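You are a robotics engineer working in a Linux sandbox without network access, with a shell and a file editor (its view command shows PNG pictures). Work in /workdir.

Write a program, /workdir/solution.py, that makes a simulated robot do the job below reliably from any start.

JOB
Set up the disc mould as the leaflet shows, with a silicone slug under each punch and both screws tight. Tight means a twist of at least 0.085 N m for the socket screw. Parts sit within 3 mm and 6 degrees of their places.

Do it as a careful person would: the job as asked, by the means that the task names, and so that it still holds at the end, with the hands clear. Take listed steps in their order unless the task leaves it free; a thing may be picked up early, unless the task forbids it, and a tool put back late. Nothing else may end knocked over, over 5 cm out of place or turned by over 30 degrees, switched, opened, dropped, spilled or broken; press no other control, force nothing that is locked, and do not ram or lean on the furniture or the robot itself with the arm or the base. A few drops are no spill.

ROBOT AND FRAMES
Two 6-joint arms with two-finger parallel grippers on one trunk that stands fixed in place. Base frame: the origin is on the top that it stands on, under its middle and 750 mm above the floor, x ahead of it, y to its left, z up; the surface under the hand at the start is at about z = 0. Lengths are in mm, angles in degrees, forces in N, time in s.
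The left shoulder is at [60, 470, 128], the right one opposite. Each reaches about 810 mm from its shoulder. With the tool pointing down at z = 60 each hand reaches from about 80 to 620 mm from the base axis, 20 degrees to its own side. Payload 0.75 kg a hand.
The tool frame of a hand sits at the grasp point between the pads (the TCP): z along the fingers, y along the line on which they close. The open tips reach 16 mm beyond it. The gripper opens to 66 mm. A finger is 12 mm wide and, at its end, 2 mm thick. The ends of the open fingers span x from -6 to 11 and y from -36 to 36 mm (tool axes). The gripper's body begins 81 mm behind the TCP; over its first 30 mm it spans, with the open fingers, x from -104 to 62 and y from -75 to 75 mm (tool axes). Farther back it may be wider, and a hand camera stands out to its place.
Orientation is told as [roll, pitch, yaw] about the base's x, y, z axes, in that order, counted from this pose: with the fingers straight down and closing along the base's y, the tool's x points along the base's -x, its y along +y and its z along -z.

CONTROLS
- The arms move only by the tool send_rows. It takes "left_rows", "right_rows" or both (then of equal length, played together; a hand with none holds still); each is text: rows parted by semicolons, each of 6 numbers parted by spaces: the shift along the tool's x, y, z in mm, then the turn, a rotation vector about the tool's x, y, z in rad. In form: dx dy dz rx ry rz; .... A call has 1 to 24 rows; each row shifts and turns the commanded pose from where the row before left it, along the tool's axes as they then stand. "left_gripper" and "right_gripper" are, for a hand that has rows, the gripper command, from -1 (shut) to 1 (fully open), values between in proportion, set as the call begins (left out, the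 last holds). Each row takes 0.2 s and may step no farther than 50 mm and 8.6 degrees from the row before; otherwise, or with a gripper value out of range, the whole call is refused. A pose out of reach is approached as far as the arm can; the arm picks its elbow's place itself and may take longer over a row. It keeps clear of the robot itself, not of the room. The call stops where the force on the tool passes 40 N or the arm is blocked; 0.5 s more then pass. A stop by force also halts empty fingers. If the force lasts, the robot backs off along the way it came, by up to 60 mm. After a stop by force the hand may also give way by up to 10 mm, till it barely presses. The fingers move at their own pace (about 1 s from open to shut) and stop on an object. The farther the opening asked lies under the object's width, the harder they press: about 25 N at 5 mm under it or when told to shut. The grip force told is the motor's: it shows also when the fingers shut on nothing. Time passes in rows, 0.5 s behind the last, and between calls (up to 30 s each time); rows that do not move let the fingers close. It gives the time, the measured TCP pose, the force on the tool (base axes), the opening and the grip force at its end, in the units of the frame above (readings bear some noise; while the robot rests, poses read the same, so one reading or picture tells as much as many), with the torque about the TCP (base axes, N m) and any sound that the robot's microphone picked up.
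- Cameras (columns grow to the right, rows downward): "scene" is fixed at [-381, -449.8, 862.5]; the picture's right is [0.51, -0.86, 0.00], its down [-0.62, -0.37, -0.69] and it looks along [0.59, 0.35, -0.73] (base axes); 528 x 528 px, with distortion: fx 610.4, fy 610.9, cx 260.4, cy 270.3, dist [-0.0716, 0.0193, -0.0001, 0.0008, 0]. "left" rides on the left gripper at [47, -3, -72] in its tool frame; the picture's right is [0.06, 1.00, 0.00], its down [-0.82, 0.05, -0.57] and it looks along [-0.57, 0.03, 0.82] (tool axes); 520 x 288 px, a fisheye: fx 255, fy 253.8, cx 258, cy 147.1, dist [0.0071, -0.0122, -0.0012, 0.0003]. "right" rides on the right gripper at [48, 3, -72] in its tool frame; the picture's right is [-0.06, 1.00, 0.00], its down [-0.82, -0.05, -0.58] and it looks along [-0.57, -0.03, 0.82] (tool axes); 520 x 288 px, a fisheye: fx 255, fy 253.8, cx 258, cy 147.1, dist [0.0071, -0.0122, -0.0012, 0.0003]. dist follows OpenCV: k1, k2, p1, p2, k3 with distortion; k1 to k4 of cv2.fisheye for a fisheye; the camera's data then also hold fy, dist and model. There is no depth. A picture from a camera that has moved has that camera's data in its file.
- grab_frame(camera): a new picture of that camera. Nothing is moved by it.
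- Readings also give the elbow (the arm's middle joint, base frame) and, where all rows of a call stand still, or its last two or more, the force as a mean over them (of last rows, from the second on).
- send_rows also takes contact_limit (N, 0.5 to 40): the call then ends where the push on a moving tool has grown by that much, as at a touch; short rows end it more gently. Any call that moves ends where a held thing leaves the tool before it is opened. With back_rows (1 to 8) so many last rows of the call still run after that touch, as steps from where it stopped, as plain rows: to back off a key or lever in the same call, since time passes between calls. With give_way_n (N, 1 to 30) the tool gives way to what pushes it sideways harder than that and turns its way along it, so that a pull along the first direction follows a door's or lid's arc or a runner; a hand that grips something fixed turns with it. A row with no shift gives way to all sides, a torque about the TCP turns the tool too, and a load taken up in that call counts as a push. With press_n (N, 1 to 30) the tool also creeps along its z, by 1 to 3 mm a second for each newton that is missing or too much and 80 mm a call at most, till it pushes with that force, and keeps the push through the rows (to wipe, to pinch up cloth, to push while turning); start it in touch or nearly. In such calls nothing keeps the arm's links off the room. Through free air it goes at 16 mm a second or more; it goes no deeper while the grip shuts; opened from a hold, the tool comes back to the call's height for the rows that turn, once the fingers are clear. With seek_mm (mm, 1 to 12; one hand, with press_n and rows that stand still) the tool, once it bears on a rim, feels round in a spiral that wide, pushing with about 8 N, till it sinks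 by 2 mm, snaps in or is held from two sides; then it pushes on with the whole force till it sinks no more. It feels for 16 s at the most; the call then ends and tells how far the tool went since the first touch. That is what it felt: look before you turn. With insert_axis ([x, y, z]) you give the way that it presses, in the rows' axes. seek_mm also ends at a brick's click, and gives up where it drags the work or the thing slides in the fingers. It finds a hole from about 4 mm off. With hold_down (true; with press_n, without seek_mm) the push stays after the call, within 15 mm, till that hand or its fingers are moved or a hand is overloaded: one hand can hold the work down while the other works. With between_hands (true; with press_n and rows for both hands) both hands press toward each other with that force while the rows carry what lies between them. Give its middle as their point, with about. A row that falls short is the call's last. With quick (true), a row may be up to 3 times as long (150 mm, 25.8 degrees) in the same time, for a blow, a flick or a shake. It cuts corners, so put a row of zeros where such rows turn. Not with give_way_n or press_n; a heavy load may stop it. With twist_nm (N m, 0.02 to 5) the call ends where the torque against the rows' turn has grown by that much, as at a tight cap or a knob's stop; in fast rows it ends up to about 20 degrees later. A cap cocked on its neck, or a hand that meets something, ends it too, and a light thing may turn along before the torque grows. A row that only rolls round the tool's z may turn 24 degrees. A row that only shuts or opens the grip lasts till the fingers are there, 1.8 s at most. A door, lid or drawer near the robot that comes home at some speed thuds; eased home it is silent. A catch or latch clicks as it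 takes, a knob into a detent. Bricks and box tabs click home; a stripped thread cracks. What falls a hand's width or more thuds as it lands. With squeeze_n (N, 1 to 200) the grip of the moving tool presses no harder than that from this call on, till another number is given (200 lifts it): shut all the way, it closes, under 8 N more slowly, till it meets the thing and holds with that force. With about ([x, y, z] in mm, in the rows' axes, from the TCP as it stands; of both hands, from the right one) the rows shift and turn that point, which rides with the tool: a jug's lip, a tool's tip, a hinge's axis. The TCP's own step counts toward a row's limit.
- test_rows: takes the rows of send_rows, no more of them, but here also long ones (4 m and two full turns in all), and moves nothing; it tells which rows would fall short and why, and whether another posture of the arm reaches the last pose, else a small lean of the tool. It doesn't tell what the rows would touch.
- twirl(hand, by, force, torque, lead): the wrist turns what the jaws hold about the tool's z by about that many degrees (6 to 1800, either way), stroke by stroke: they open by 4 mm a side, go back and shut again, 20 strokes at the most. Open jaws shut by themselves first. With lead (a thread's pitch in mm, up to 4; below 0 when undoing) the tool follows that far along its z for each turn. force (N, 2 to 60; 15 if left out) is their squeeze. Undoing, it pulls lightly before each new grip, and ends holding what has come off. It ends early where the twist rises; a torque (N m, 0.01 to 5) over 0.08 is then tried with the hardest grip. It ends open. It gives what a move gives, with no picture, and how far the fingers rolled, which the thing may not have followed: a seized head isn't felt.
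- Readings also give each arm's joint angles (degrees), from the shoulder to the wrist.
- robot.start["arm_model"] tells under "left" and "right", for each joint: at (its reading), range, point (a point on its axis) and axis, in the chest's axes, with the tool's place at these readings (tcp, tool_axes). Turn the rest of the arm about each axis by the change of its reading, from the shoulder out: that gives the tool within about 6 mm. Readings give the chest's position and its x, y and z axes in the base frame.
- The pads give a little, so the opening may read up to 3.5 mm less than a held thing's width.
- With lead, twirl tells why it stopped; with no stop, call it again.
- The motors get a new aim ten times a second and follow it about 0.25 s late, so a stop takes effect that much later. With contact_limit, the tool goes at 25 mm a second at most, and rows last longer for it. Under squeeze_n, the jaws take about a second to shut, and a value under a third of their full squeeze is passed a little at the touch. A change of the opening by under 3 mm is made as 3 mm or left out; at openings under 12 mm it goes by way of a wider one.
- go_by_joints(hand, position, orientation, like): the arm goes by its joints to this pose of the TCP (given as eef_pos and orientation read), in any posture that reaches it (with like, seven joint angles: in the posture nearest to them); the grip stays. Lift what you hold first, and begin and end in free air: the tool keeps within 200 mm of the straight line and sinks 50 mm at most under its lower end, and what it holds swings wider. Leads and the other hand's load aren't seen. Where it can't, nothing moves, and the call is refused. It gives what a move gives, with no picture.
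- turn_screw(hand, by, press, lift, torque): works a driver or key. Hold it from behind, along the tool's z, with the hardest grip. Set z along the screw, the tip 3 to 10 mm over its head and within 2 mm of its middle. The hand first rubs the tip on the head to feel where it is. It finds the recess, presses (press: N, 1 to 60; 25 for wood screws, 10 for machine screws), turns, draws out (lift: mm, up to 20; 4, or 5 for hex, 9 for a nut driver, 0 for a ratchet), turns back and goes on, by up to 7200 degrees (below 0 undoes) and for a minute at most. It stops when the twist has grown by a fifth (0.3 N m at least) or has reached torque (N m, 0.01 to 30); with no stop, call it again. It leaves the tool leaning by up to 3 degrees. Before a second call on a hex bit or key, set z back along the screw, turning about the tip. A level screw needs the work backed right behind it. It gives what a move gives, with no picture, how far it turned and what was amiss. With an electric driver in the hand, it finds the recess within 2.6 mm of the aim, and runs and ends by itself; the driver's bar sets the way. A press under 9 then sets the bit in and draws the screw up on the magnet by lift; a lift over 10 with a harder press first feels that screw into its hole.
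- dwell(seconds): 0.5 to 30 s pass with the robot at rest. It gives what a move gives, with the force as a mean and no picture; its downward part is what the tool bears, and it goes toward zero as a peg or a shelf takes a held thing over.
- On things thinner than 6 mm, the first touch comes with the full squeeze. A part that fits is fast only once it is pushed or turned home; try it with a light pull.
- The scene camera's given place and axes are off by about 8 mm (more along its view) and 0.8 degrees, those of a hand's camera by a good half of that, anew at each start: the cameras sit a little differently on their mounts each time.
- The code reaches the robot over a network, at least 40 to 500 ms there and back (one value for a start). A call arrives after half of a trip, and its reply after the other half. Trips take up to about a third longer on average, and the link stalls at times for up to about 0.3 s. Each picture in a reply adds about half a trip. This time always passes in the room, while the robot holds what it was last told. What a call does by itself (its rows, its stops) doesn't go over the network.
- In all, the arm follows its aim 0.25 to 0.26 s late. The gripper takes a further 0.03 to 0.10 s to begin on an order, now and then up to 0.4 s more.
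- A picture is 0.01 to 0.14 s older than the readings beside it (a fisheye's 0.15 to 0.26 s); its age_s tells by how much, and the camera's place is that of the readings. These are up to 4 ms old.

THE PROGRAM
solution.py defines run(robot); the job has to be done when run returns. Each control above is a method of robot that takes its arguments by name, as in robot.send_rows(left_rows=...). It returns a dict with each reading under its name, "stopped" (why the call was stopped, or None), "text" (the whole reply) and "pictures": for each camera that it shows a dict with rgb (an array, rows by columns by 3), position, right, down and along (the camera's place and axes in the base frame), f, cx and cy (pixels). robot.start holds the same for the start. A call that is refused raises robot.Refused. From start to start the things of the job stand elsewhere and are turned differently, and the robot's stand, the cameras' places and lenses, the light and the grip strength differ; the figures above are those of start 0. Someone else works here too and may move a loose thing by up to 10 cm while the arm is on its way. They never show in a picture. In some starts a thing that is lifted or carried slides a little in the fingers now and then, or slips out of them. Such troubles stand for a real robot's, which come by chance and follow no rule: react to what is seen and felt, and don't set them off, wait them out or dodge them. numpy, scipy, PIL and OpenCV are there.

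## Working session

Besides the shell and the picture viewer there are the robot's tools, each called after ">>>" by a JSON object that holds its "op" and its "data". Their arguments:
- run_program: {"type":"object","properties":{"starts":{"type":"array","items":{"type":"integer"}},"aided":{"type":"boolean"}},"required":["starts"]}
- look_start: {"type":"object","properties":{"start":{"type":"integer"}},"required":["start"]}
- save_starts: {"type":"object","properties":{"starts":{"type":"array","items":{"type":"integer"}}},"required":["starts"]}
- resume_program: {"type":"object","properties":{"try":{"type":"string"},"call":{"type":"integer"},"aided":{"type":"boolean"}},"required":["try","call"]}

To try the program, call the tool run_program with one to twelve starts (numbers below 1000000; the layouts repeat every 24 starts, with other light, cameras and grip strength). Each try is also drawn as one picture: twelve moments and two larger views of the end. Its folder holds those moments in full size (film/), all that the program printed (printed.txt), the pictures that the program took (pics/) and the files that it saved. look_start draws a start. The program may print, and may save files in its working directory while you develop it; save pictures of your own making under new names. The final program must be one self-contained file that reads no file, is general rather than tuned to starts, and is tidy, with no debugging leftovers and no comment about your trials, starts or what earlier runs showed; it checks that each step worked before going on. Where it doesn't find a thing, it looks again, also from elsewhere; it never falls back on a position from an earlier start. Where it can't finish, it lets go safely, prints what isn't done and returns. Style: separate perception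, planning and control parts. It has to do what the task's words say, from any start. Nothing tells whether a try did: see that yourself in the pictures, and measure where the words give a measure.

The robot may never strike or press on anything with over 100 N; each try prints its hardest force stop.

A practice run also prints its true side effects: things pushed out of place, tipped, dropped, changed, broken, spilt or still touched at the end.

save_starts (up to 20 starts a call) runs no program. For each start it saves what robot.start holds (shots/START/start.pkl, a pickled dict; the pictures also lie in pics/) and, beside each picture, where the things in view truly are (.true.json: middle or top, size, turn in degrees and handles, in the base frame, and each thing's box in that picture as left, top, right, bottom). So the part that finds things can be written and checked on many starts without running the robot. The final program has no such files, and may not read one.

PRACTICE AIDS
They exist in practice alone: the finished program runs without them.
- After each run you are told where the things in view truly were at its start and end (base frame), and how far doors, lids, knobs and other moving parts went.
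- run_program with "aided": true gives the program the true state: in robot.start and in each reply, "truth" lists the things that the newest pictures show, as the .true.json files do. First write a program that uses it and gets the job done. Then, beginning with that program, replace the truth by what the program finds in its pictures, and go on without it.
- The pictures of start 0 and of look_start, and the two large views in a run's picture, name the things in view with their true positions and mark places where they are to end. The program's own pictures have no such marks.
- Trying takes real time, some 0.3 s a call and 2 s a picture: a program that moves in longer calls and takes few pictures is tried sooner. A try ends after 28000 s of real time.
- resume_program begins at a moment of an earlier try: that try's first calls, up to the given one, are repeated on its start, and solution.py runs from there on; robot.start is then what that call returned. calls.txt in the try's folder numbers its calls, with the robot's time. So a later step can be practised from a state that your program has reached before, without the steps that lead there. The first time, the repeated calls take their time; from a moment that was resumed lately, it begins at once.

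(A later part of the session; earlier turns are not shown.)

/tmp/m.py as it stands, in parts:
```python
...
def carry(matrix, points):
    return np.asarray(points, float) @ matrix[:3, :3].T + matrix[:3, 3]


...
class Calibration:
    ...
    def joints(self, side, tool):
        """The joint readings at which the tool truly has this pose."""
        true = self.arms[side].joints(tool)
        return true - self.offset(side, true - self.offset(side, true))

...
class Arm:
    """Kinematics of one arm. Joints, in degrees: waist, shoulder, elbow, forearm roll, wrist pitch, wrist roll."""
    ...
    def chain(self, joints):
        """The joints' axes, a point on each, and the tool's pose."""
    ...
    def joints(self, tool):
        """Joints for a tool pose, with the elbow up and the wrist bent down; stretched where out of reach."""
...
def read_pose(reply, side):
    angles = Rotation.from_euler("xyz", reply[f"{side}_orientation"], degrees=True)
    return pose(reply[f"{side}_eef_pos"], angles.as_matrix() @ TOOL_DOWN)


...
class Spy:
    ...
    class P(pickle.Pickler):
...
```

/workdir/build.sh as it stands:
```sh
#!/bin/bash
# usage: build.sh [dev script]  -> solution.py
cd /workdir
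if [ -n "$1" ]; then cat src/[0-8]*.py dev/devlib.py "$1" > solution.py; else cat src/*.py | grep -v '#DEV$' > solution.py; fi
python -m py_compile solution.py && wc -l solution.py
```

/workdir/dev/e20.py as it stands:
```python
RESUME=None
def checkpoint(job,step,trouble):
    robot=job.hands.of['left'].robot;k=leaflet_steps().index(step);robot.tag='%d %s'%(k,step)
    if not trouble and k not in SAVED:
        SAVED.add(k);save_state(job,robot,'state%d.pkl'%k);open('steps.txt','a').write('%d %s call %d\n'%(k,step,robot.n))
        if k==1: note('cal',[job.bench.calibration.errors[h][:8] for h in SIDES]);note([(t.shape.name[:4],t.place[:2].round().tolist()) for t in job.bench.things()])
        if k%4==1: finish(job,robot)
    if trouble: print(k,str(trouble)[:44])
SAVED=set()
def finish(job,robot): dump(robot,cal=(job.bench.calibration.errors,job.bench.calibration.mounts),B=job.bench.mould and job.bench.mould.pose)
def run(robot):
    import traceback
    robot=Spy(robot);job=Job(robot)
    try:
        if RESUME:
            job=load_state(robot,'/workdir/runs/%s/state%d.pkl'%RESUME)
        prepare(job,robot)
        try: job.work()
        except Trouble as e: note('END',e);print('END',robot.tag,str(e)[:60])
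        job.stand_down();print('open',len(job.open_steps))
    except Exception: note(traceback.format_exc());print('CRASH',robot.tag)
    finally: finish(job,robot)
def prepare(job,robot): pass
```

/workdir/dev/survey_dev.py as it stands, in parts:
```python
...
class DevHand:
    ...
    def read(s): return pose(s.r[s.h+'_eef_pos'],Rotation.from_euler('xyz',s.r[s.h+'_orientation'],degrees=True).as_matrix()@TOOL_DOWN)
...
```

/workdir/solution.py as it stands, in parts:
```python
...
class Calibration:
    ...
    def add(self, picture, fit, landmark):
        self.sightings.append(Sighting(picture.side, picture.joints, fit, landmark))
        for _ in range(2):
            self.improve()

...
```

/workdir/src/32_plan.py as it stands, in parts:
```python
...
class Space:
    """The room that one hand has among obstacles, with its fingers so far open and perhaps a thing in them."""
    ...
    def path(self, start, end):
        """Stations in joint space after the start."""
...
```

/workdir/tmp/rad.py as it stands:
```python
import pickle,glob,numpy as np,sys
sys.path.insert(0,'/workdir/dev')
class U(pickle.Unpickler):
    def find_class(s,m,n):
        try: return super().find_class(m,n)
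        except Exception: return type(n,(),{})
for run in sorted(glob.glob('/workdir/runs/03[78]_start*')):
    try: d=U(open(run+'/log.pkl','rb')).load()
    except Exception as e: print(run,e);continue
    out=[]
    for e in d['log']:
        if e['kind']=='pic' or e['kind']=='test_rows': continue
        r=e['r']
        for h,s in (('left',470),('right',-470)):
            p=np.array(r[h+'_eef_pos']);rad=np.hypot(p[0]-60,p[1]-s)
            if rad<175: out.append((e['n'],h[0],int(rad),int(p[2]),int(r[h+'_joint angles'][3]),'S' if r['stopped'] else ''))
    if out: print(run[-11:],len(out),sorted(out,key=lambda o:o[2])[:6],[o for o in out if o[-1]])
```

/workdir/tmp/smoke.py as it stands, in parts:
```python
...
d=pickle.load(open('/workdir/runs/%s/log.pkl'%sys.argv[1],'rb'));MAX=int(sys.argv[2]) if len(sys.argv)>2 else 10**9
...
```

```bash
cd /workdir; cat src/20_picture.py src/22_calib.py src/24_find.py
```

```text
# ======================================================================================================
# Perception: pictures, and shapes fitted to their edges
# ======================================================================================================

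class Picture:
    """A picture of a hand camera, with the arm's joints and the fingers' opening at that moment."""

    def __init__(self, data, side, joints, opening):
        self.side, self.joints, self.opening = side, joints, opening
        self.focal = np.array([data["f"], data["fy"]])
        self.centre = np.array([data["cx"], data["cy"]])
        self.distortion = np.asarray(data["dist"], float)
        self.rgb = cv2.GaussianBlur(np.asarray(data["rgb"], np.float32), (0, 0), 0.7)
        rows, columns = self.rgb.shape[:2]
        self.lens = np.zeros((rows, columns), np.uint8)
        cv2.circle(self.lens, (columns // 2, rows // 2), columns // 2 - 4, 1, -1)
        self.lens[:3] = self.lens[-3:] = 0
        self.clear = self.lens

    def bend(self, angle):
        k, square = self.distortion, angle ** 2
        return 1 + square * (k[0] + square * (k[1] + square * (k[2] + square * k[3])))

    def project(self, points):
        out = np.hypot(points[..., 0], points[..., 1]) + 1e-9
        angle = np.minimum(np.arctan2(out, points[..., 2]), 1.6)
        return self.centre + self.focal * points[..., :2] * (angle * self.bend(angle) / out)[..., None]

    def rays(self, pixels):
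        flat = (pixels - self.centre) / self.focal
        bent = norm(flat, axis=-1, keepdims=True) + 1e-9
        angle = bent
        for _ in range(5):
            angle = bent / self.bend(angle)
        return np.concatenate([flat / bent * np.sin(angle), np.cos(angle)], axis=-1)

    def mask_fingers(self, tool_camera):
        covered = np.zeros_like(self.lens)
        rows, columns = covered.shape
        for outline, edge in zip(Fingers(self.opening).outlines(), (-40, columns + 40)):
            pixels = self.project(carry(inv(tool_camera), outline))
            knuckle = pixels[0, 1] - 14
            pixels = np.r_[pixels, [(edge, rows + 100), (edge, knuckle), (pixels[0, 0], knuckle)]]
            cv2.fillPoly(covered, [np.round(pixels).astype(np.int32)], 1)
        self.clear = self.lens * (cv2.dilate(covered, np.ones((5, 5))) == 0)

    def shows(self, pixels):
        column, row = np.round(pixels[..., 0]).astype(int), np.round(pixels[..., 1]).astype(int)
        rows, columns = self.clear.shape
        return self.clear[np.clip(row, 0, rows - 1), np.clip(column, 0, columns - 1)] > 0

    def sample(self, pixels, image=None):
        """Values at pixels, which come as rows of points."""
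        pixels = np.asarray(pixels, np.float32)
        return cv2.remap(self.rgb if image is None else image, pixels[..., 0], pixels[..., 1], cv2.INTER_CUBIC,
                         borderMode=cv2.BORDER_REPLICATE)

    def edges_across(self, pixels, normals, reach, keep=3):
        """Offsets along the normals, and strengths (0 to 1), of the strongest edges near each pixel."""
        offsets = np.arange(-np.ceil(reach) - 1, np.ceil(reach) + 1.01, 0.5)
        tangents = normals[:, ::-1] * (1, -1)
        profile = np.mean([self.sample((pixels + side * tangents)[:, None] + offsets[:, None] * normals[:, None])
                           for side in (-1, 0, 1)], axis=0)
        slope = norm(profile[:, 2:] - profile[:, :-2], axis=2)
        before, here, after = slope[:, :-2], slope[:, 1:-1], slope[:, 2:]
        peaks = np.where((here > before) & (here >= after), here, 0)
        within = np.clip(0.5 * (before - after) / np.minimum(before - 2 * here + after, -1e-6), -0.5, 0.5)
        best = np.argsort(-peaks, axis=1)[:, :keep]
        strength = np.take_along_axis(peaks, best, 1) ** 2
        return offsets[2:-2][best] + 0.5 * np.take_along_axis(within, best, 1), strength / (strength + 7.0 ** 2)


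@dataclass
class Fit:
    """A part's pose, how well its edges match and what share of them is seen.

    The information is that of a small step in the part's own frame.
    """
    pose: np.ndarray
    score: float = 0.0
    seen: float = 0.0
    information: np.ndarray = field(default_factory=lambda: np.zeros((6, 6)))
    points: int = 0

    @property
    def support(self):
        """How many more edge points match than would by chance."""
        return self.points * (self.score - 0.45)


def spread(shift, degrees):
    """The covariance of a small step, from standard deviations."""
    return np.diag(np.r_[np.broadcast_to(shift, 3), np.radians(np.broadcast_to(degrees, 3))] ** 2)


def adjoint(a_b):
    """Maps a small step in frame b to the same motion as a step in frame a."""
    rotation = a_b[:3, :3]
    return np.block([[rotation, np.cross(a_b[:3, 3], rotation.T).T], [np.zeros((3, 3)), rotation]])


def spread_in(a_b, covariance):
    """A covariance given in frame b, seen in frame a."""
    return adjoint(a_b) @ covariance @ adjoint(a_b).T


def pixels_and_normals(picture, camera_part, points, tangents):
    pixels = picture.project(carry(camera_part, points))
    along = picture.project(carry(camera_part, points + 0.1 * tangents)) - pixels
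    return pixels, along[:, ::-1] * (1, -1) / (norm(along, axis=1, keepdims=True) + 1e-12)


def visible_edges(picture, shape, camera_part, blockers):
    """The shape's edge points that the picture shows, their pixels and normals, and their share of all its edges."""
    points, tangents = shape.edges(inv(camera_part)[:3, 3])
    pixels, normals = pixels_and_normals(picture, camera_part, points, tangents)
    seen = picture.shows(pixels) & ~hidden_by(blockers, carry(camera_part, points), np.zeros(3))
    return points[seen], pixels[seen], normals[seen], seen.sum() / max(len(seen), 1)


COARSE = (7.0, 5.0, 3.5, 2.2, 1.4, 1.0, 0.8)
FINE = (3.0, 2.0, 1.3, 0.9, 0.8)


@dataclass
class View:
    """A picture with its camera's pose in some frame. Blockers are things in the camera's frame that hide edges."""
    picture: Picture
    camera: np.ndarray
    blockers: list


class Edges:
    """The edges that a view shows within about a width, in pixels, of those of a shape at a pose."""

    NUDGES = np.array([0.01] * 3 + [1e-4] * 3)

    def __init__(self, view, shape, at, width):
        self.picture, self.frame, self.width = view.picture, inv(view.camera), width
        self.points, self.pixels, self.normals, self.seen = visible_edges(self.picture, shape, self.frame @ at, view.blockers)
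        self.usable = len(self.points) >= 10
        if self.usable:
            self.offsets, self.strength = self.picture.edges_across(self.pixels, self.normals, max(3.0, 2 * width))
            self.slopes = np.stack([self.slide(at @ step_pose(step)) for step in np.diag(self.NUDGES)], 1) / self.NUDGES

    def slide(self, at):
        return ((self.picture.project(carry(self.frame @ at, self.points)) - self.pixels) * self.normals).sum(1)

    def pull(self, at):
        """The information and the pull that these edges have on a step from this pose."""
        misses = self.offsets - self.slide(at)[:, None]
        weights = self.strength * np.exp(-0.5 * (misses / self.width) ** 2)
        weights /= (weights.sum(1, keepdims=True) + 0.15) * (1.5 * self.width) ** 2
        return self.slopes.T @ (self.slopes * weights.sum(1)[:, None]), self.slopes.T @ (weights * misses).sum(1)

    def matches(self, at):
        return (self.strength * np.exp(-0.5 * (self.offsets - self.slide(at)[:, None]) ** 2)).max(1)


def fit_views(views, shape, guess, covariance, widths=FINE, start=None):
    """Moves a shape from its guessed pose until its edges lie on those of the views, searching ever more narrowly.

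    The covariance tells how far the guess may be off.
    """
    current, prior = guess if start is None else start, inv(covariance)
    for width in widths:
        found = [edges for edges in (Edges(view, shape, current, width) for view in views) if edges.usable]
        if not found:
            return Fit(current)
        for _ in range(3):
            information, pull = map(sum, zip(*(edges.pull(current) for edges in found)))
            pull = pull - prior @ step_of(inv(guess) @ current)
            current = current @ step_pose(np.linalg.solve(information + prior, pull))
    matches = np.hstack([edges.matches(current) for edges in found])
    return Fit(current, matches.mean(), sum(edges.seen for edges in found), information, len(matches))


def fit_shape(picture, shape, guess, covariance, widths=FINE, blockers=(), start=None):
    """A fit to one picture, in its camera's frame."""
    return fit_views([View(picture, pose(), blockers)], shape, guess, covariance, widths, start)


def fit_around(picture, shape, guess, covariance, offsets, widths=FINE, blockers=()):
    """The best fit among those that start from these offsets of the guess, given in the part's frame."""
    fits = [fit_shape(picture, shape, guess, covariance, widths, blockers, guess @ offset) for offset in offsets]
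    return max(fits, key=lambda fit: fit.score * min(fit.seen, 0.5))


def star(radius, count=6):
    """No shift, and shifts of this length in all level directions."""
    return [pose()] + [pose(shift) for shift in ring(0, 0, 0, radius, count)[0]]


def fit_resting(picture, camera, thing, covariance, offsets, widths, blockers, shape=None):
    """Fits a thing of the base frame. Covariance and offsets are given in level axes at its middle."""
    level = inv(thing.pose) @ pose(thing.middle)
    return fit_around(picture, shape or thing.shape, inv(camera) @ thing.pose, spread_in(level, covariance),
                      [level @ offset @ inv(level) for offset in offsets], widths, blockers)


# ======================================================================================================
# Perception: where the hands truly are
# ======================================================================================================

MOUNT_SPREAD = ((4.0, 3.5, 5.5), 0.45)
READING_SPREAD = spread(0.35, 0.12)


def fit_mount(pictures, tool_camera):
    """The camera's true pose on the gripper and its covariance, from the fingers in its pictures."""
    covariance, guess, fingers = spread(*MOUNT_SPREAD), inv(tool_camera), Fingers(pictures[0].opening)
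    blend = copy.copy(pictures[0])
    blend.rgb = np.mean([picture.rgb for picture in pictures], axis=0)
    starts = [pose(shift) for shift in itertools.product(range(-12, 13, 4), range(-10, 11, 4), (-10, 0, 10))]
    best = fit_around(blend, fingers, guess, covariance, starts, COARSE)
    if best.score < 0.5:
        raise Trouble("the hand camera does not show the fingers")
    fits = [fit_shape(picture, fingers, guess, covariance, start=best.pose) for picture in pictures]
    best = max(fits, key=lambda fit: fit.score)
    fits = [fit for fit in fits if fit.score > 0.9 * best.score]
    step = np.mean([step_of(inv(best.pose) @ fit.pose) for fit in fits], axis=0)
    return inv(best.pose @ step_pose(step)), inv(inv(covariance) + 2 * best.information)


@dataclass
class Sighting:
    """A flat part on the bench, as one picture shows it."""
    side: str
    joints: np.ndarray
    fit: Fit
    landmark: Thing


class Calibration:
    """Turns joint readings into true poses. It learns the arms' errors from flat parts seen from several places.

    Per arm it estimates six joint offsets, the sag of shoulder and elbow, and a small step of the camera's mount.
    """

    SIZE = 14

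    def __init__(self, arms):
        self.arms = arms
        self.errors = {side: np.zeros(self.SIZE) for side in arms}
        self.mounts, self.priors = {}, {}
        self.sightings = []

    def set_mount(self, side, tool_camera, covariance):
        self.mounts[side] = tool_camera
        prior = np.diag(np.r_[1.2, 0.8, 0.8, 3.0, 1.5, 2.0, 0.5, 0.5, np.ones(6)] ** 2)
        prior[8:, 8:] = covariance
        self.priors[side] = inv(prior)

    def mount(self, side):
        return step_pose(self.errors[side][8:]) @ self.mounts[side]

    def error_map(self, side, joints):
        """The joints' errors per unit of the first eight estimated values."""
        _, points, _ = self.arms[side].chain(joints)
        levers = [norm((points[4] - points[k])[:2]) / 300 - typical for k, typical in ((1, 1.3), (2, 0.9))]
        return np.c_[np.eye(6), np.eye(6)[:, 1:3] * levers]

    def offset(self, side, joints):
        return self.error_map(side, joints) @ self.errors[side][:8]

    def tool(self, side, joints):
        """The true pose of the tool at these joint readings."""
        return self.arms[side].tool(joints + self.offset(side, joints))

    def camera(self, picture):
        return self.tool(picture.side, picture.joints) @ self.mount(picture.side)

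    def joints(self, side, tool):
        """The joint readings at which the tool truly has this pose."""
        true = self.arms[side].joints(tool)
        return true - self.offset(side, true - self.offset(side, true))

    def add(self, picture, fit, landmark):
        self.sightings.append(Sighting(picture.side, picture.joints, fit, landmark))
        for _ in range(2):
            self.improve()

    def improve(self):
        """One Gauss-Newton step on the arms' errors and the landmarks' places."""
        landmarks = list({id(s.landmark): s.landmark for s in self.sightings}.values())
        first = {side: k * self.SIZE for k, side in enumerate(self.arms)}
        base = self.SIZE * len(self.arms)
        size = base + 3 * len(landmarks)
        normal, pull = 1e-6 * np.eye(size), np.zeros(size)
        for side, prior in self.priors.items():
            own = slice(first[side], first[side] + self.SIZE)
            normal[own, own] += prior
            pull[own] -= prior @ self.errors[side]
        for sighting in self.sightings:
            side, error_map = sighting.side, self.error_map(sighting.side, sighting.joints)
            true = sighting.joints + error_map @ self.errors[side][:8]
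            tool_part = self.mount(side) @ sighting.fit.pose
            seen = self.arms[side].tool(true) @ tool_part
            miss = step_of(inv(sighting.landmark.pose) @ seen)
            slopes = np.zeros((6, size))
            by_joints = np.kron(np.eye(2), seen[:3, :3].T) @ self.arms[side].jacobian(true, seen[:3, 3])
            slopes[:, first[side]:first[side] + self.SIZE] = np.c_[by_joints @ error_map, adjoint(inv(tool_part))]
            at = base + 3 * landmarks.index(sighting.landmark)
            slopes[(0, 1, 5), (at, at + 1, at + 2)] = -1
            weight = inv(inv(sighting.fit.information + inv(spread(50, 20))) + spread_in(inv(tool_part), READING_SPREAD))
            weight /= 1 + miss @ weight @ miss / 60 * (len(self.sightings) > 6)
            normal += slopes.T @ weight @ slopes
            pull -= slopes.T @ weight @ miss
        step = np.linalg.solve(normal, pull)
        for side in self.arms:
            self.errors[side] += step[first[side]:first[side] + self.SIZE]
        for landmark, (x, y, yaw) in zip(landmarks, step[base:].reshape(-1, 3)):
            landmark.pose = landmark.pose @ flat_pose(x, y, np.degrees(yaw))


# ======================================================================================================
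# Perception: finding things anywhere in a picture
# ======================================================================================================

BENCH_LOW, BENCH_HIGH = np.array([-130.0, -560.0]), np.array([520.0, 560.0])


def tints(rgb):
    """Red against green, blue against green (both logarithmic), and green."""
    logs = np.log(np.maximum(rgb, 0) + 8)
    return logs[..., 0] - logs[..., 1], logs[..., 2] - logs[..., 1], rgb[..., 1]


def has_colour(rgb, colour):
    red, blue, green = tints(rgb)
    neutral = (np.abs(red) < 0.13) & (np.abs(blue) < 0.16)
    mat = (red < -0.09) & (blue < 0.1)
    return {"mat": mat,
            "mat or its sheen": mat | ((red < 0.03) & (np.abs(blue) < 0.16) & (green < 140)),
            "steel": neutral & (green > 45),
            "white": neutral & (green > 115),
            "red": red > 0.3,
            "blue": (red < -0.25) & (blue > 0.08),
            "brass": (red > -0.06) & ((blue < -0.25) | (green > 200)),
            "beige": (red > -0.06) & (red < 0.3) & (blue < 0.0) & (green > 70),
            "dark": neutral & (green < 60),
            "black": (np.abs(red) < 0.25) & (np.abs(blue) < 0.3)}[colour]


class Overhead:
    """A picture redrawn as a map of one level over the bench. Rows run along x and columns along y."""

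    def __init__(self, picture, camera, level, cell):
        reach = 1.7 * (camera[2, 3] - level)
        low, high = np.maximum(camera[:2, 3] - reach, BENCH_LOW), np.minimum(camera[:2, 3] + reach, BENCH_HIGH)
        x, y = np.meshgrid(*[np.arange(a, max(b, a + 20), cell) for a, b in zip(low, high)], indexing="ij")
        self.eye, self.cell, self.points = camera[:3, 3], cell, np.dstack([x, y, np.full(x.shape, level)])
        pixels = picture.project(carry(inv(camera), self.points))
        self.rgb = picture.sample(pixels)
        self.valid = picture.shows(pixels) & (norm(self.points[..., :2] - camera[:2, 3], axis=2) < reach)

    def edge_field(self, blur):
        """Edges as vectors of doubled angle and of length up to one, so that light and dark may be either way."""
        along_x, along_y = (cv2.Sobel(self.rgb, -1, *order, scale=0.125) for order in ((0, 1), (1, 0)))
        xx, xy, yy = ((a * b).sum(2) for a, b in ((along_x, along_x), (along_x, along_y), (along_y, along_y)))
        weight = cv2.erode(self.valid.astype(np.float32), np.ones((3, 3))) / (xx + yy + 6.0 ** 2)
        return [cv2.GaussianBlur(part * weight, (0, 0), blur) for part in (xx - yy, 2 * xy)]

    def peaks(self, values, least, count):
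        """The cells of the highest local maxima."""
        cells = np.argwhere((values > least) & (values == cv2.dilate(values, np.ones((7, 7)))))
        return sorted(map(tuple, cells), key=lambda cell: -values[cell])[:count]

    def matches(self, shape, count, blur=0.7):
        """The upright poses at which the edges of the shape's top match best."""
        field_parts, valid = self.edge_field(blur), self.valid.astype(np.float32)
        points, tangents = shape.top_edges()
        half = int(norm(points[:, :2], axis=1).max() / self.cell) + 2
        best, best_yaw = np.zeros(valid.shape, np.float32), np.zeros(valid.shape)
        for yaw in np.arange(0.0, 360.0 if shape is BOLSTER else 180.0, 4.0) if isinstance(shape, Block) else [0.0]:
            cells = np.round(carry(flat_pose(0, 0, yaw), points)[:, :2] / self.cell).astype(int) + half
            doubled = 2 * (np.arctan2(tangents[:, 1], tangents[:, 0]) + np.radians(yaw + 90))
            sums = []
            for image, weights in zip([*field_parts, valid], (np.cos(doubled), np.sin(doubled), 1.0)):
                kernel = np.zeros((2 * half + 1, 2 * half + 1), np.float32)
                np.add.at(kernel, tuple(cells.T), weights)
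                sums.append(cv2.filter2D(image, -1, kernel / len(points), borderType=cv2.BORDER_CONSTANT))
            score = (sums[0] + sums[1]) / np.maximum(sums[2], 0.7)
            best, best_yaw = np.maximum(best, score), np.where(score > best, yaw, best_yaw)
        return [flat_pose(*self.points[cell][:2], best_yaw[cell], self.points[cell][2] - shape.height)
                for cell in self.peaks(best, 0.22, count)]


def colour_share(picture, points, colour, blockers=()):
    """The share of these points, given in the camera's frame, that show a colour; None if too few are in sight."""
    pixels = picture.project(points)
    seen = picture.shows(pixels) & ~hidden_by(blockers, points, np.zeros(3))
    return has_colour(picture.sample(pixels[seen][None]), colour).mean() if seen.sum() > 5 else None


def has_its_colour(picture, shape, camera_part, blockers):
    return (colour_share(picture, carry(camera_part, shape.face()), shape.colour, blockers) or 0) > 0.5


def axis_of(shape):
    return line(UP, UP * (shape.height - 1), 16)[0]


def is_not_mat(picture, shape, camera_part, blockers):
    """The test for a part that is seen from the side, where it has lights and shades."""
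    mat = colour_share(picture, carry(camera_part, axis_of(shape)), "mat", blockers)
    return mat is not None and mat < 0.5


def looks_like(picture, shape, camera_part, blockers):
    """Whether a thing's top has its colour, with the mat around it."""
    around = colour_share(picture, carry(camera_part, shape.surround(9)), "mat or its sheen",
                          [*blockers, Thing(shape, camera_part)])
    return has_its_colour(picture, shape, camera_part, blockers) and (around is None or around > 0.5)


def find_loose(picture, camera, shape, others, rough=False):
    """Fits of all things of one shape that stand on the mat, the best first. Rough is for an uncalibrated arm."""
    flat = isinstance(shape, Block)
    cell = 2.5 if flat else float(np.clip((camera[2, 3] - shape.height) / 220, 0.7, 1.3))
    blockers, found = [other.seen_from(camera) for other in others], []
    for guess in Overhead(picture, camera, shape.height, cell).matches(shape, 5 if flat else 14):
        taken = others + [Thing(shape, camera @ fit.pose) for fit in found]
        if any(thing.shape.distance(carry(inv(thing.pose), guess[None, :3, 3] + 5 * UP))[0] < 7 for thing in taken):
            continue
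        guess = inv(camera) @ guess
        if not looks_like(picture, shape, guess, blockers):
            continue
        covariance = spread_in(inv(guess), spread(9, 3)) if rough else spread((3, 3, 1.5), (0.4, 0.4, 3))
        starts = [pose(), flat_pose(0, 0, 180)] if shape is BOLSTER else [pose()]
        fit = max((fit_around(picture, shape, guess @ start, covariance, star(4, 4) if rough else [pose()],
                              COARSE if flat else FINE, blockers) for start in starts), key=lambda fit: fit.score)
        if fit.score > (0.72 if flat else 0.58) and fit.seen > 0.5 and looks_like(picture, shape, fit.pose, blockers):
            found.append(fit)
    return sorted(found, key=lambda fit: -fit.score)


def paper_rim(picture, camera, others):
    """Points of the bench at which, going ahead, the mat gives way to paper."""
    view = Overhead(picture, camera, 0.0, 3.0)
    paper, mat = (has_colour(view.rgb, colour) & view.valid for colour in ("white", "mat"))
    paper |= has_colour(view.rgb, "beige") & (view.rgb[..., 1] > 170) & view.valid
    rim = np.roll(paper, -1, 0) & paper & ~np.roll(paper, 1, 0) & (np.roll(mat, 2, 0) | np.roll(mat, 4, 0))
    points = view.points[rim & (view.points[..., 0] > 180)]
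    return points[~hidden_by(others, points, view.eye, 9.0)]


def fit_leaflet(rim):
    """The leaflet on its stand, which leans back from the longest straight part of the rim; None if there is none."""
    best = (25, None, None)
    for yaw in np.arange(-50.0, 50.0, 1.5):
        points = carry(flat_pose(0, 0, -yaw), rim)
        counts = np.convolve(np.bincount(np.clip(points[:, 0] / 3, 0, 400).astype(int), minlength=4), np.ones(4), "same")
        if counts.max() > best[0]:
            best = (counts.max(), yaw, points[np.abs(points[:, 0] - 3 * counts.argmax()) < 8])
    _, yaw, points = best
    if yaw is None:
        return None
    first, last = np.percentile(points[:, 1], (1, 99))
    width = max(last - first, 2 * LEAFLET_WIDTH - (last - first)) + 30
    foot = flat_pose(0, 0, yaw) @ pose((np.median(points[:, 0]), (first + last) / 2, 0))
    return Thing(Block("leaflet", "white", 80.0, width, LEAFLET_HEIGHT),
                 foot @ pose(rotation=turn((0, np.radians(LEAFLET_LEAN), 0))) @ pose((40, 0, 0)))
```

```bash
cd /workdir; ./build.sh dev/e20.py; cat tmp/smoke.py | head -30; cat > tmp/rad3.py <<'E'
exec(open('/workdir/tmp/rad.py').read().split('for run')[0])
sys.path.insert(0,'/workdir');import solution as M
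arm=M.Arm('right');sp=M.Space('right',[],40)
for run in sorted(glob.glob('/workdir/runs/03[478]_start*')):
    try: d=U(open(run+'/log.pkl','rb')).load()
    except Exception as e: continue
    out=[]
    for e in d['log']:
        if e['kind']=='pic' or e['kind']=='test_rows': continue
        r=e['r'];t=M.read_pose(r,'right');j=arm.joints(t);_,P,_=arm.chain(j)
        c=M.carry(t,sp.balls[:,:3]);out.append((round(min((c[:,1]-sp.balls[:,3]))),round(P[2][1]-38),e['n'],'S' if r['stopped'] else ''))
    print(run[-11:],min(out),min(o[1] for o in out))
E
python tmp/rad3.py
```

```text
2908 solution.py
# kinematic mock: runs solution.py against the logged pictures of a run. usage: smoke.py RUN [max calls]
import sys,os,pickle,time,numpy as np
src=open('/workdir/solution.py').read();import types;M=types.ModuleType('solution');sys.modules['solution']=M;exec(compile(src,'solution.py','exec'),M.__dict__)
d=pickle.load(open('/workdir/runs/%s/log.pkl'%sys.argv[1],'rb'));MAX=int(sys.argv[2]) if len(sys.argv)>2 else 10**9
os.makedirs('/tmp/smoke',exist_ok=True);os.chdir('/tmp/smoke')
ARM={h:M.Arm(h) for h in M.SIDES};P=[e for e in d['log'] if e['kind']=='pic']
for e in P: e['j']=ARM[e['h']].joints(M.read_pose(e['r'],e['h']))
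class Done(BaseException): pass
class R:
    class Refused(Exception): pass
    def __init__(s): s.start=d['start'];s.r={k:v for k,v in s.start.items() if k!='pictures'};s.cmd={h:M.read_pose(s.r,h) for h in M.SIDES};s.n=0
    def hand(s,h):
        f=sys._getframe()
        while f and not isinstance(f.f_locals.get('self'),M.Hand): f=f.f_back
        return f.f_locals['self']
    def step(s):
        f=sys._getframe()
        while f and 'step' not in f.f_locals or (f and not isinstance(f.f_locals['step'],M.Step)): f=f.f_back
        return M.leaflet_steps().index(f.f_locals['step']) if f else 99
    def reply(s,h):
        s.n+=1
        if s.n>MAX: raise Done
        H=s.hand(h);j=ARM[h].joints(s.cmd[h]);q=j-(ARM[h].joints(H.command_for(j))-j);T=ARM[h].tool(q);s.r=dict(s.r,stopped=None)
        s.r[h+'_eef_pos']=T[:3,3].tolist();s.r[h+'_orientation']=M.Rotation.from_matrix(T[:3,:3]@M.TOOL_DOWN).as_euler('xyz',degrees=True).tolist();return s.r
    def send_rows(s,**k):
        h='left' if 'left_rows' in k else 'right'
        for row in k[h+'_rows'].split(';'):
            v=np.array(row.split(),float);assert np.linalg.norm(v[:3])<=50*(1+2*k.get('quick',0)) and np.linalg.norm(v[3:])<=.1501*(1+2*k.get('quick',0)),v
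            s.cmd[h]=s.cmd[h]@M.step_pose(v)
        r=s.reply(h)
034_start41 (-562, -508, 1, '') -536
034_start42 (-512, -505, 32, '') -535
034_start43 (-522, -519, 1164, '') -526
034_start44 (-581, -505, 1, '') -534
034_start45 (-513, -505, 32, '') -532
034_start46 (-533, -509, 1, '') -535
034_start47 (-540, -512, 1, '') -539
034_start48 (-514, -547, 1243, '') -547
034_start49 (-559, -508, 1, '') -541
034_start50 (-519, -519, 1024, '') -519
034_start51 (-514, -506, 34, '') -527
034_start52 (-555, -508, 1, '') -526
037_start53 (-513, -505, 32, '') -528
037_start54 (-512, -505, 32, '') -525
037_start55 (-513, -505, 32, '') -518
037_start56 (-548, -507, 130, '') -534
037_start57 (-533, -517, 1044, '') -527
037_start58 (-587, -505, 2, '') -526
037_start59 (-514, -505, 32, '') -537
037_start60 (-561, -508, 1, '') -518
037_start61 (-541, -513, 1, '') -530
037_start62 (-512, -505, 32, '') -532
037_start63 (-512, -505, 32, '') -526
037_start64 (-532, -507, 1, '') -518
038_start65 (-521, -511, 1, '') -535
038_start66 (-511, -505, 32, '') -524
038_start67 (-513, -506, 32, '') -522
038_start68 (-512, -505, 32, '') -535
038_start69 (-512, -505, 32, '') -535
038_start70 (-523, -504, 1, '') -534
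038_start71 (-554, -508, 2, '') -538
038_start72 (-524, -531, 1135, '') -547
038_start73 (-559, -508, 1, '') -541
038_start74 (-519, -520, 1547, '') -531
038_start75 (-656, -443, 440, 'S') -528
038_start76 (-520, -513, 1, '') -525
```

```bash
cd /workdir; cp -r src tmp/src_ctx9; for f in src/*.py; do awk -v f=$(basename $f) 'length>120 && !/#DEV$/ {print f":"NR":"length": "$0}' $f; done; python -m pyflakes --version; ./build.sh; python - <<'E'
import ast,re,collections
s=open('/workdir/solution.py').read();t=ast.parse(s)
names=set()
for n in ast.walk(t):
    if isinstance(n,(ast.FunctionDef,ast.ClassDef)): names.add(n.name)
    if isinstance(n,ast.Name) and isinstance(n.ctx,ast.Store): names.add(n.id)
    if isinstance(n,ast.Attribute) and isinstance(n.ctx,ast.Store): names.add(n.attr)
    if isinstance(n,ast.alias): names.add(n.asname or n.name)
    if isinstance(n,ast.arg): names.add(n.arg)
c=collections.Counter(re.findall(r'\w+',s))
print([n for n in names if c[n]<2])
for f in ast.walk(t):
    if isinstance(f,ast.FunctionDef):
        st={n.id for n in ast.walk(f) if isinstance(n,ast.Name) and isinstance(n.ctx,ast.Store)}|{a.arg for a in f.args.args}
        ld={n.id for n in ast.walk(f) if isinstance(n,ast.Name) and isinstance(n.ctx,ast.Load)}
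        u=st-ld-{'_','self'}
        if u: print(f.name,u)
print([w for w in ('note','checkpoint','DEG','truth','true_of') if c[w]])
E
```

```text
10_shapes.py:99:123:         return np.min([np.hypot(np.maximum(out - r, 0), np.maximum(np.maximum(low - points[:, 2], points[:, 2] - high), 0))
10_shapes.py:268:128:     return flat_pose(*middle[:2], yaw, middle[2]) @ pose(rotation=turn((0, np.radians(tilt), 0))) @ pose(-UP * shape.height / 2)
10_shapes.py:276:121:     return shifted(sunk, -UP * carry(sunk, [(r, 0, z) for r, low, high in shape.steps for z in (low, high)])[:, 2].min())
20_picture.py:142:126:         self.points, self.pixels, self.normals, self.seen = visible_edges(self.picture, shape, self.frame @ at, view.blockers)
22_calib.py:107:121:             weight = inv(inv(sighting.fit.information + inv(spread(50, 20))) + spread_in(inv(tool_part), READING_SPREAD))
24_find.py:140:121:         counts = np.convolve(np.bincount(np.clip(points[:, 0] / 3, 0, 400).astype(int), minlength=4), np.ones(4), "same")
25_astray.py:92:131:         ways = [(yaw, tilt) for tilt, step in ((18, 72), (54, 40), (88, 30), (126, 45), (165, 120)) for yaw in range(0, 360, step)]
25_astray.py:125:121:     shares = [colour_share(view.picture, carry(inv(view.camera) @ part.pose, axis_of(part.shape)), colour, view.blockers)
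26_bench.py:9:125: SLIDES = [step_pose((x, 0, z, 0, np.radians(pivot), 0)) for x in (-4, 0, 4) for z in (-3, 0, 3, 7) for pivot in (-10, 0, 10)]
26_bench.py:45:123:     seen = (norm(at_mouth[:, :2], axis=1) < INSERT.bore - 1) & picture.shows(picture.project(carry(camera_insert, points)))
26_bench.py:118:121:                 found += ([Holder(RACK, seen @ flat_pose(0, 0, half), self.racked) for half in (0, 180)] if shape is RACK
26_bench.py:165:125:                     fit = fit_shape(picture, self.mould.whole, inv(camera) @ guess @ flat_pose(0, 0, half) @ inv(plate.pose),
26_bench.py:174:122:         self.leaflet = fit_leaflet(np.vstack([paper_rim(p, self.calibration.camera(p), self.things()) for p in pictures]))
26_bench.py:221:122:         part = len(pictures) > 1 and find_astray(self.views(pictures, keys), shape, place, [*self.things(), *MAST, *keys])
26_bench.py:239:125:             fit = fit_around(picture, holder.whole, guess, spread((5, 5, 2.5), (0.35, 0.35, 2.5)), star(7), COARSE, blockers)
26_bench.py:258:122:         """The fit, in the mould's frame, of a part that is in it. It may stand higher by up to rise, and tilt so much."""
26_bench.py:263:122:         leans = [pose()] + [pose(rotation=turn(axis)) for axis in ring(0, 0, 0, np.radians(1.8 * tilt), 5)[0] if tilt > 1]
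26_bench.py:286:123:         """The pose, in the mould's frame, of the plate that lies on top of it; None unless it and the bolster are seen."""
26_bench.py:297:121:         """Above zero if a picture shows the top of a slug down in its insert, below zero if it shows the bare bottom."""
26_bench.py:333:121:         fit = fit_resting(picture, camera, thing, spread((reach, reach, 2 if flat else 0.3), (0.3, 0.3, 3)), star(reach),
30_kin.py:87:125:     joints = max(([0, 1, wrist, *roll] for wrist in (3, 4)), key=lambda set_: abs(np.linalg.det(slopes[np.ix_(axes, set_)])))
32_plan.py:13:124:                       + [(-35, 0, -115, 32), (48, 0, -82, 19), (0, 0, -120, 40), (0, 0, -160, 40), (0, 0, -200, 42)], float)
50_hand.py:132:122:         self.follow([self.calibration.joints(self.side, start @ step_pose(step * (k + 1) / count)) for k in range(count)])
52_insert.py:98:121:                                         + ROLL * twist * np.sin(1.5 * angle)) for angle in np.linspace(0, 4 * np.pi, 17)]
60_fitter.py:136:121:         """Looks for parts of a shape while fewer than this count are known: where one was last missed, then all over."""
60_fitter.py:169:121:         if not any(self.bench.find_mould_again(self.hands.look_over(side, shift)) for shift in (0, 9) for side in sides):
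60_fitter.py:303:121:         """Carries the held part to its seat and feels its foot into the hole. Returns the probe and the mould's pose."""
60_fitter.py:432:121:         """Runs a screw down and turns on while the fingers slip on its head. Tells whether the twist asked for was felt.
70_job.py:74:123:         """The pillars have play in their holes, so the plate on them is measured, and shifted if it lies off its place."""
70_job.py:84:123:             self.scout.provide(seat.shape, sum(other.shape is seat.shape and other not in self.members for other in SEATS))
70_job.py:105:123:             print(f"Not confirmed: the screw at {step.seat.place} is down, but the fingers slip before its twist is felt.")
2823 solution.py
['__str__', 'ELBOW', '__post_init__']
edges {'eye'}
[]
python3.13: No module named pyflakes
```

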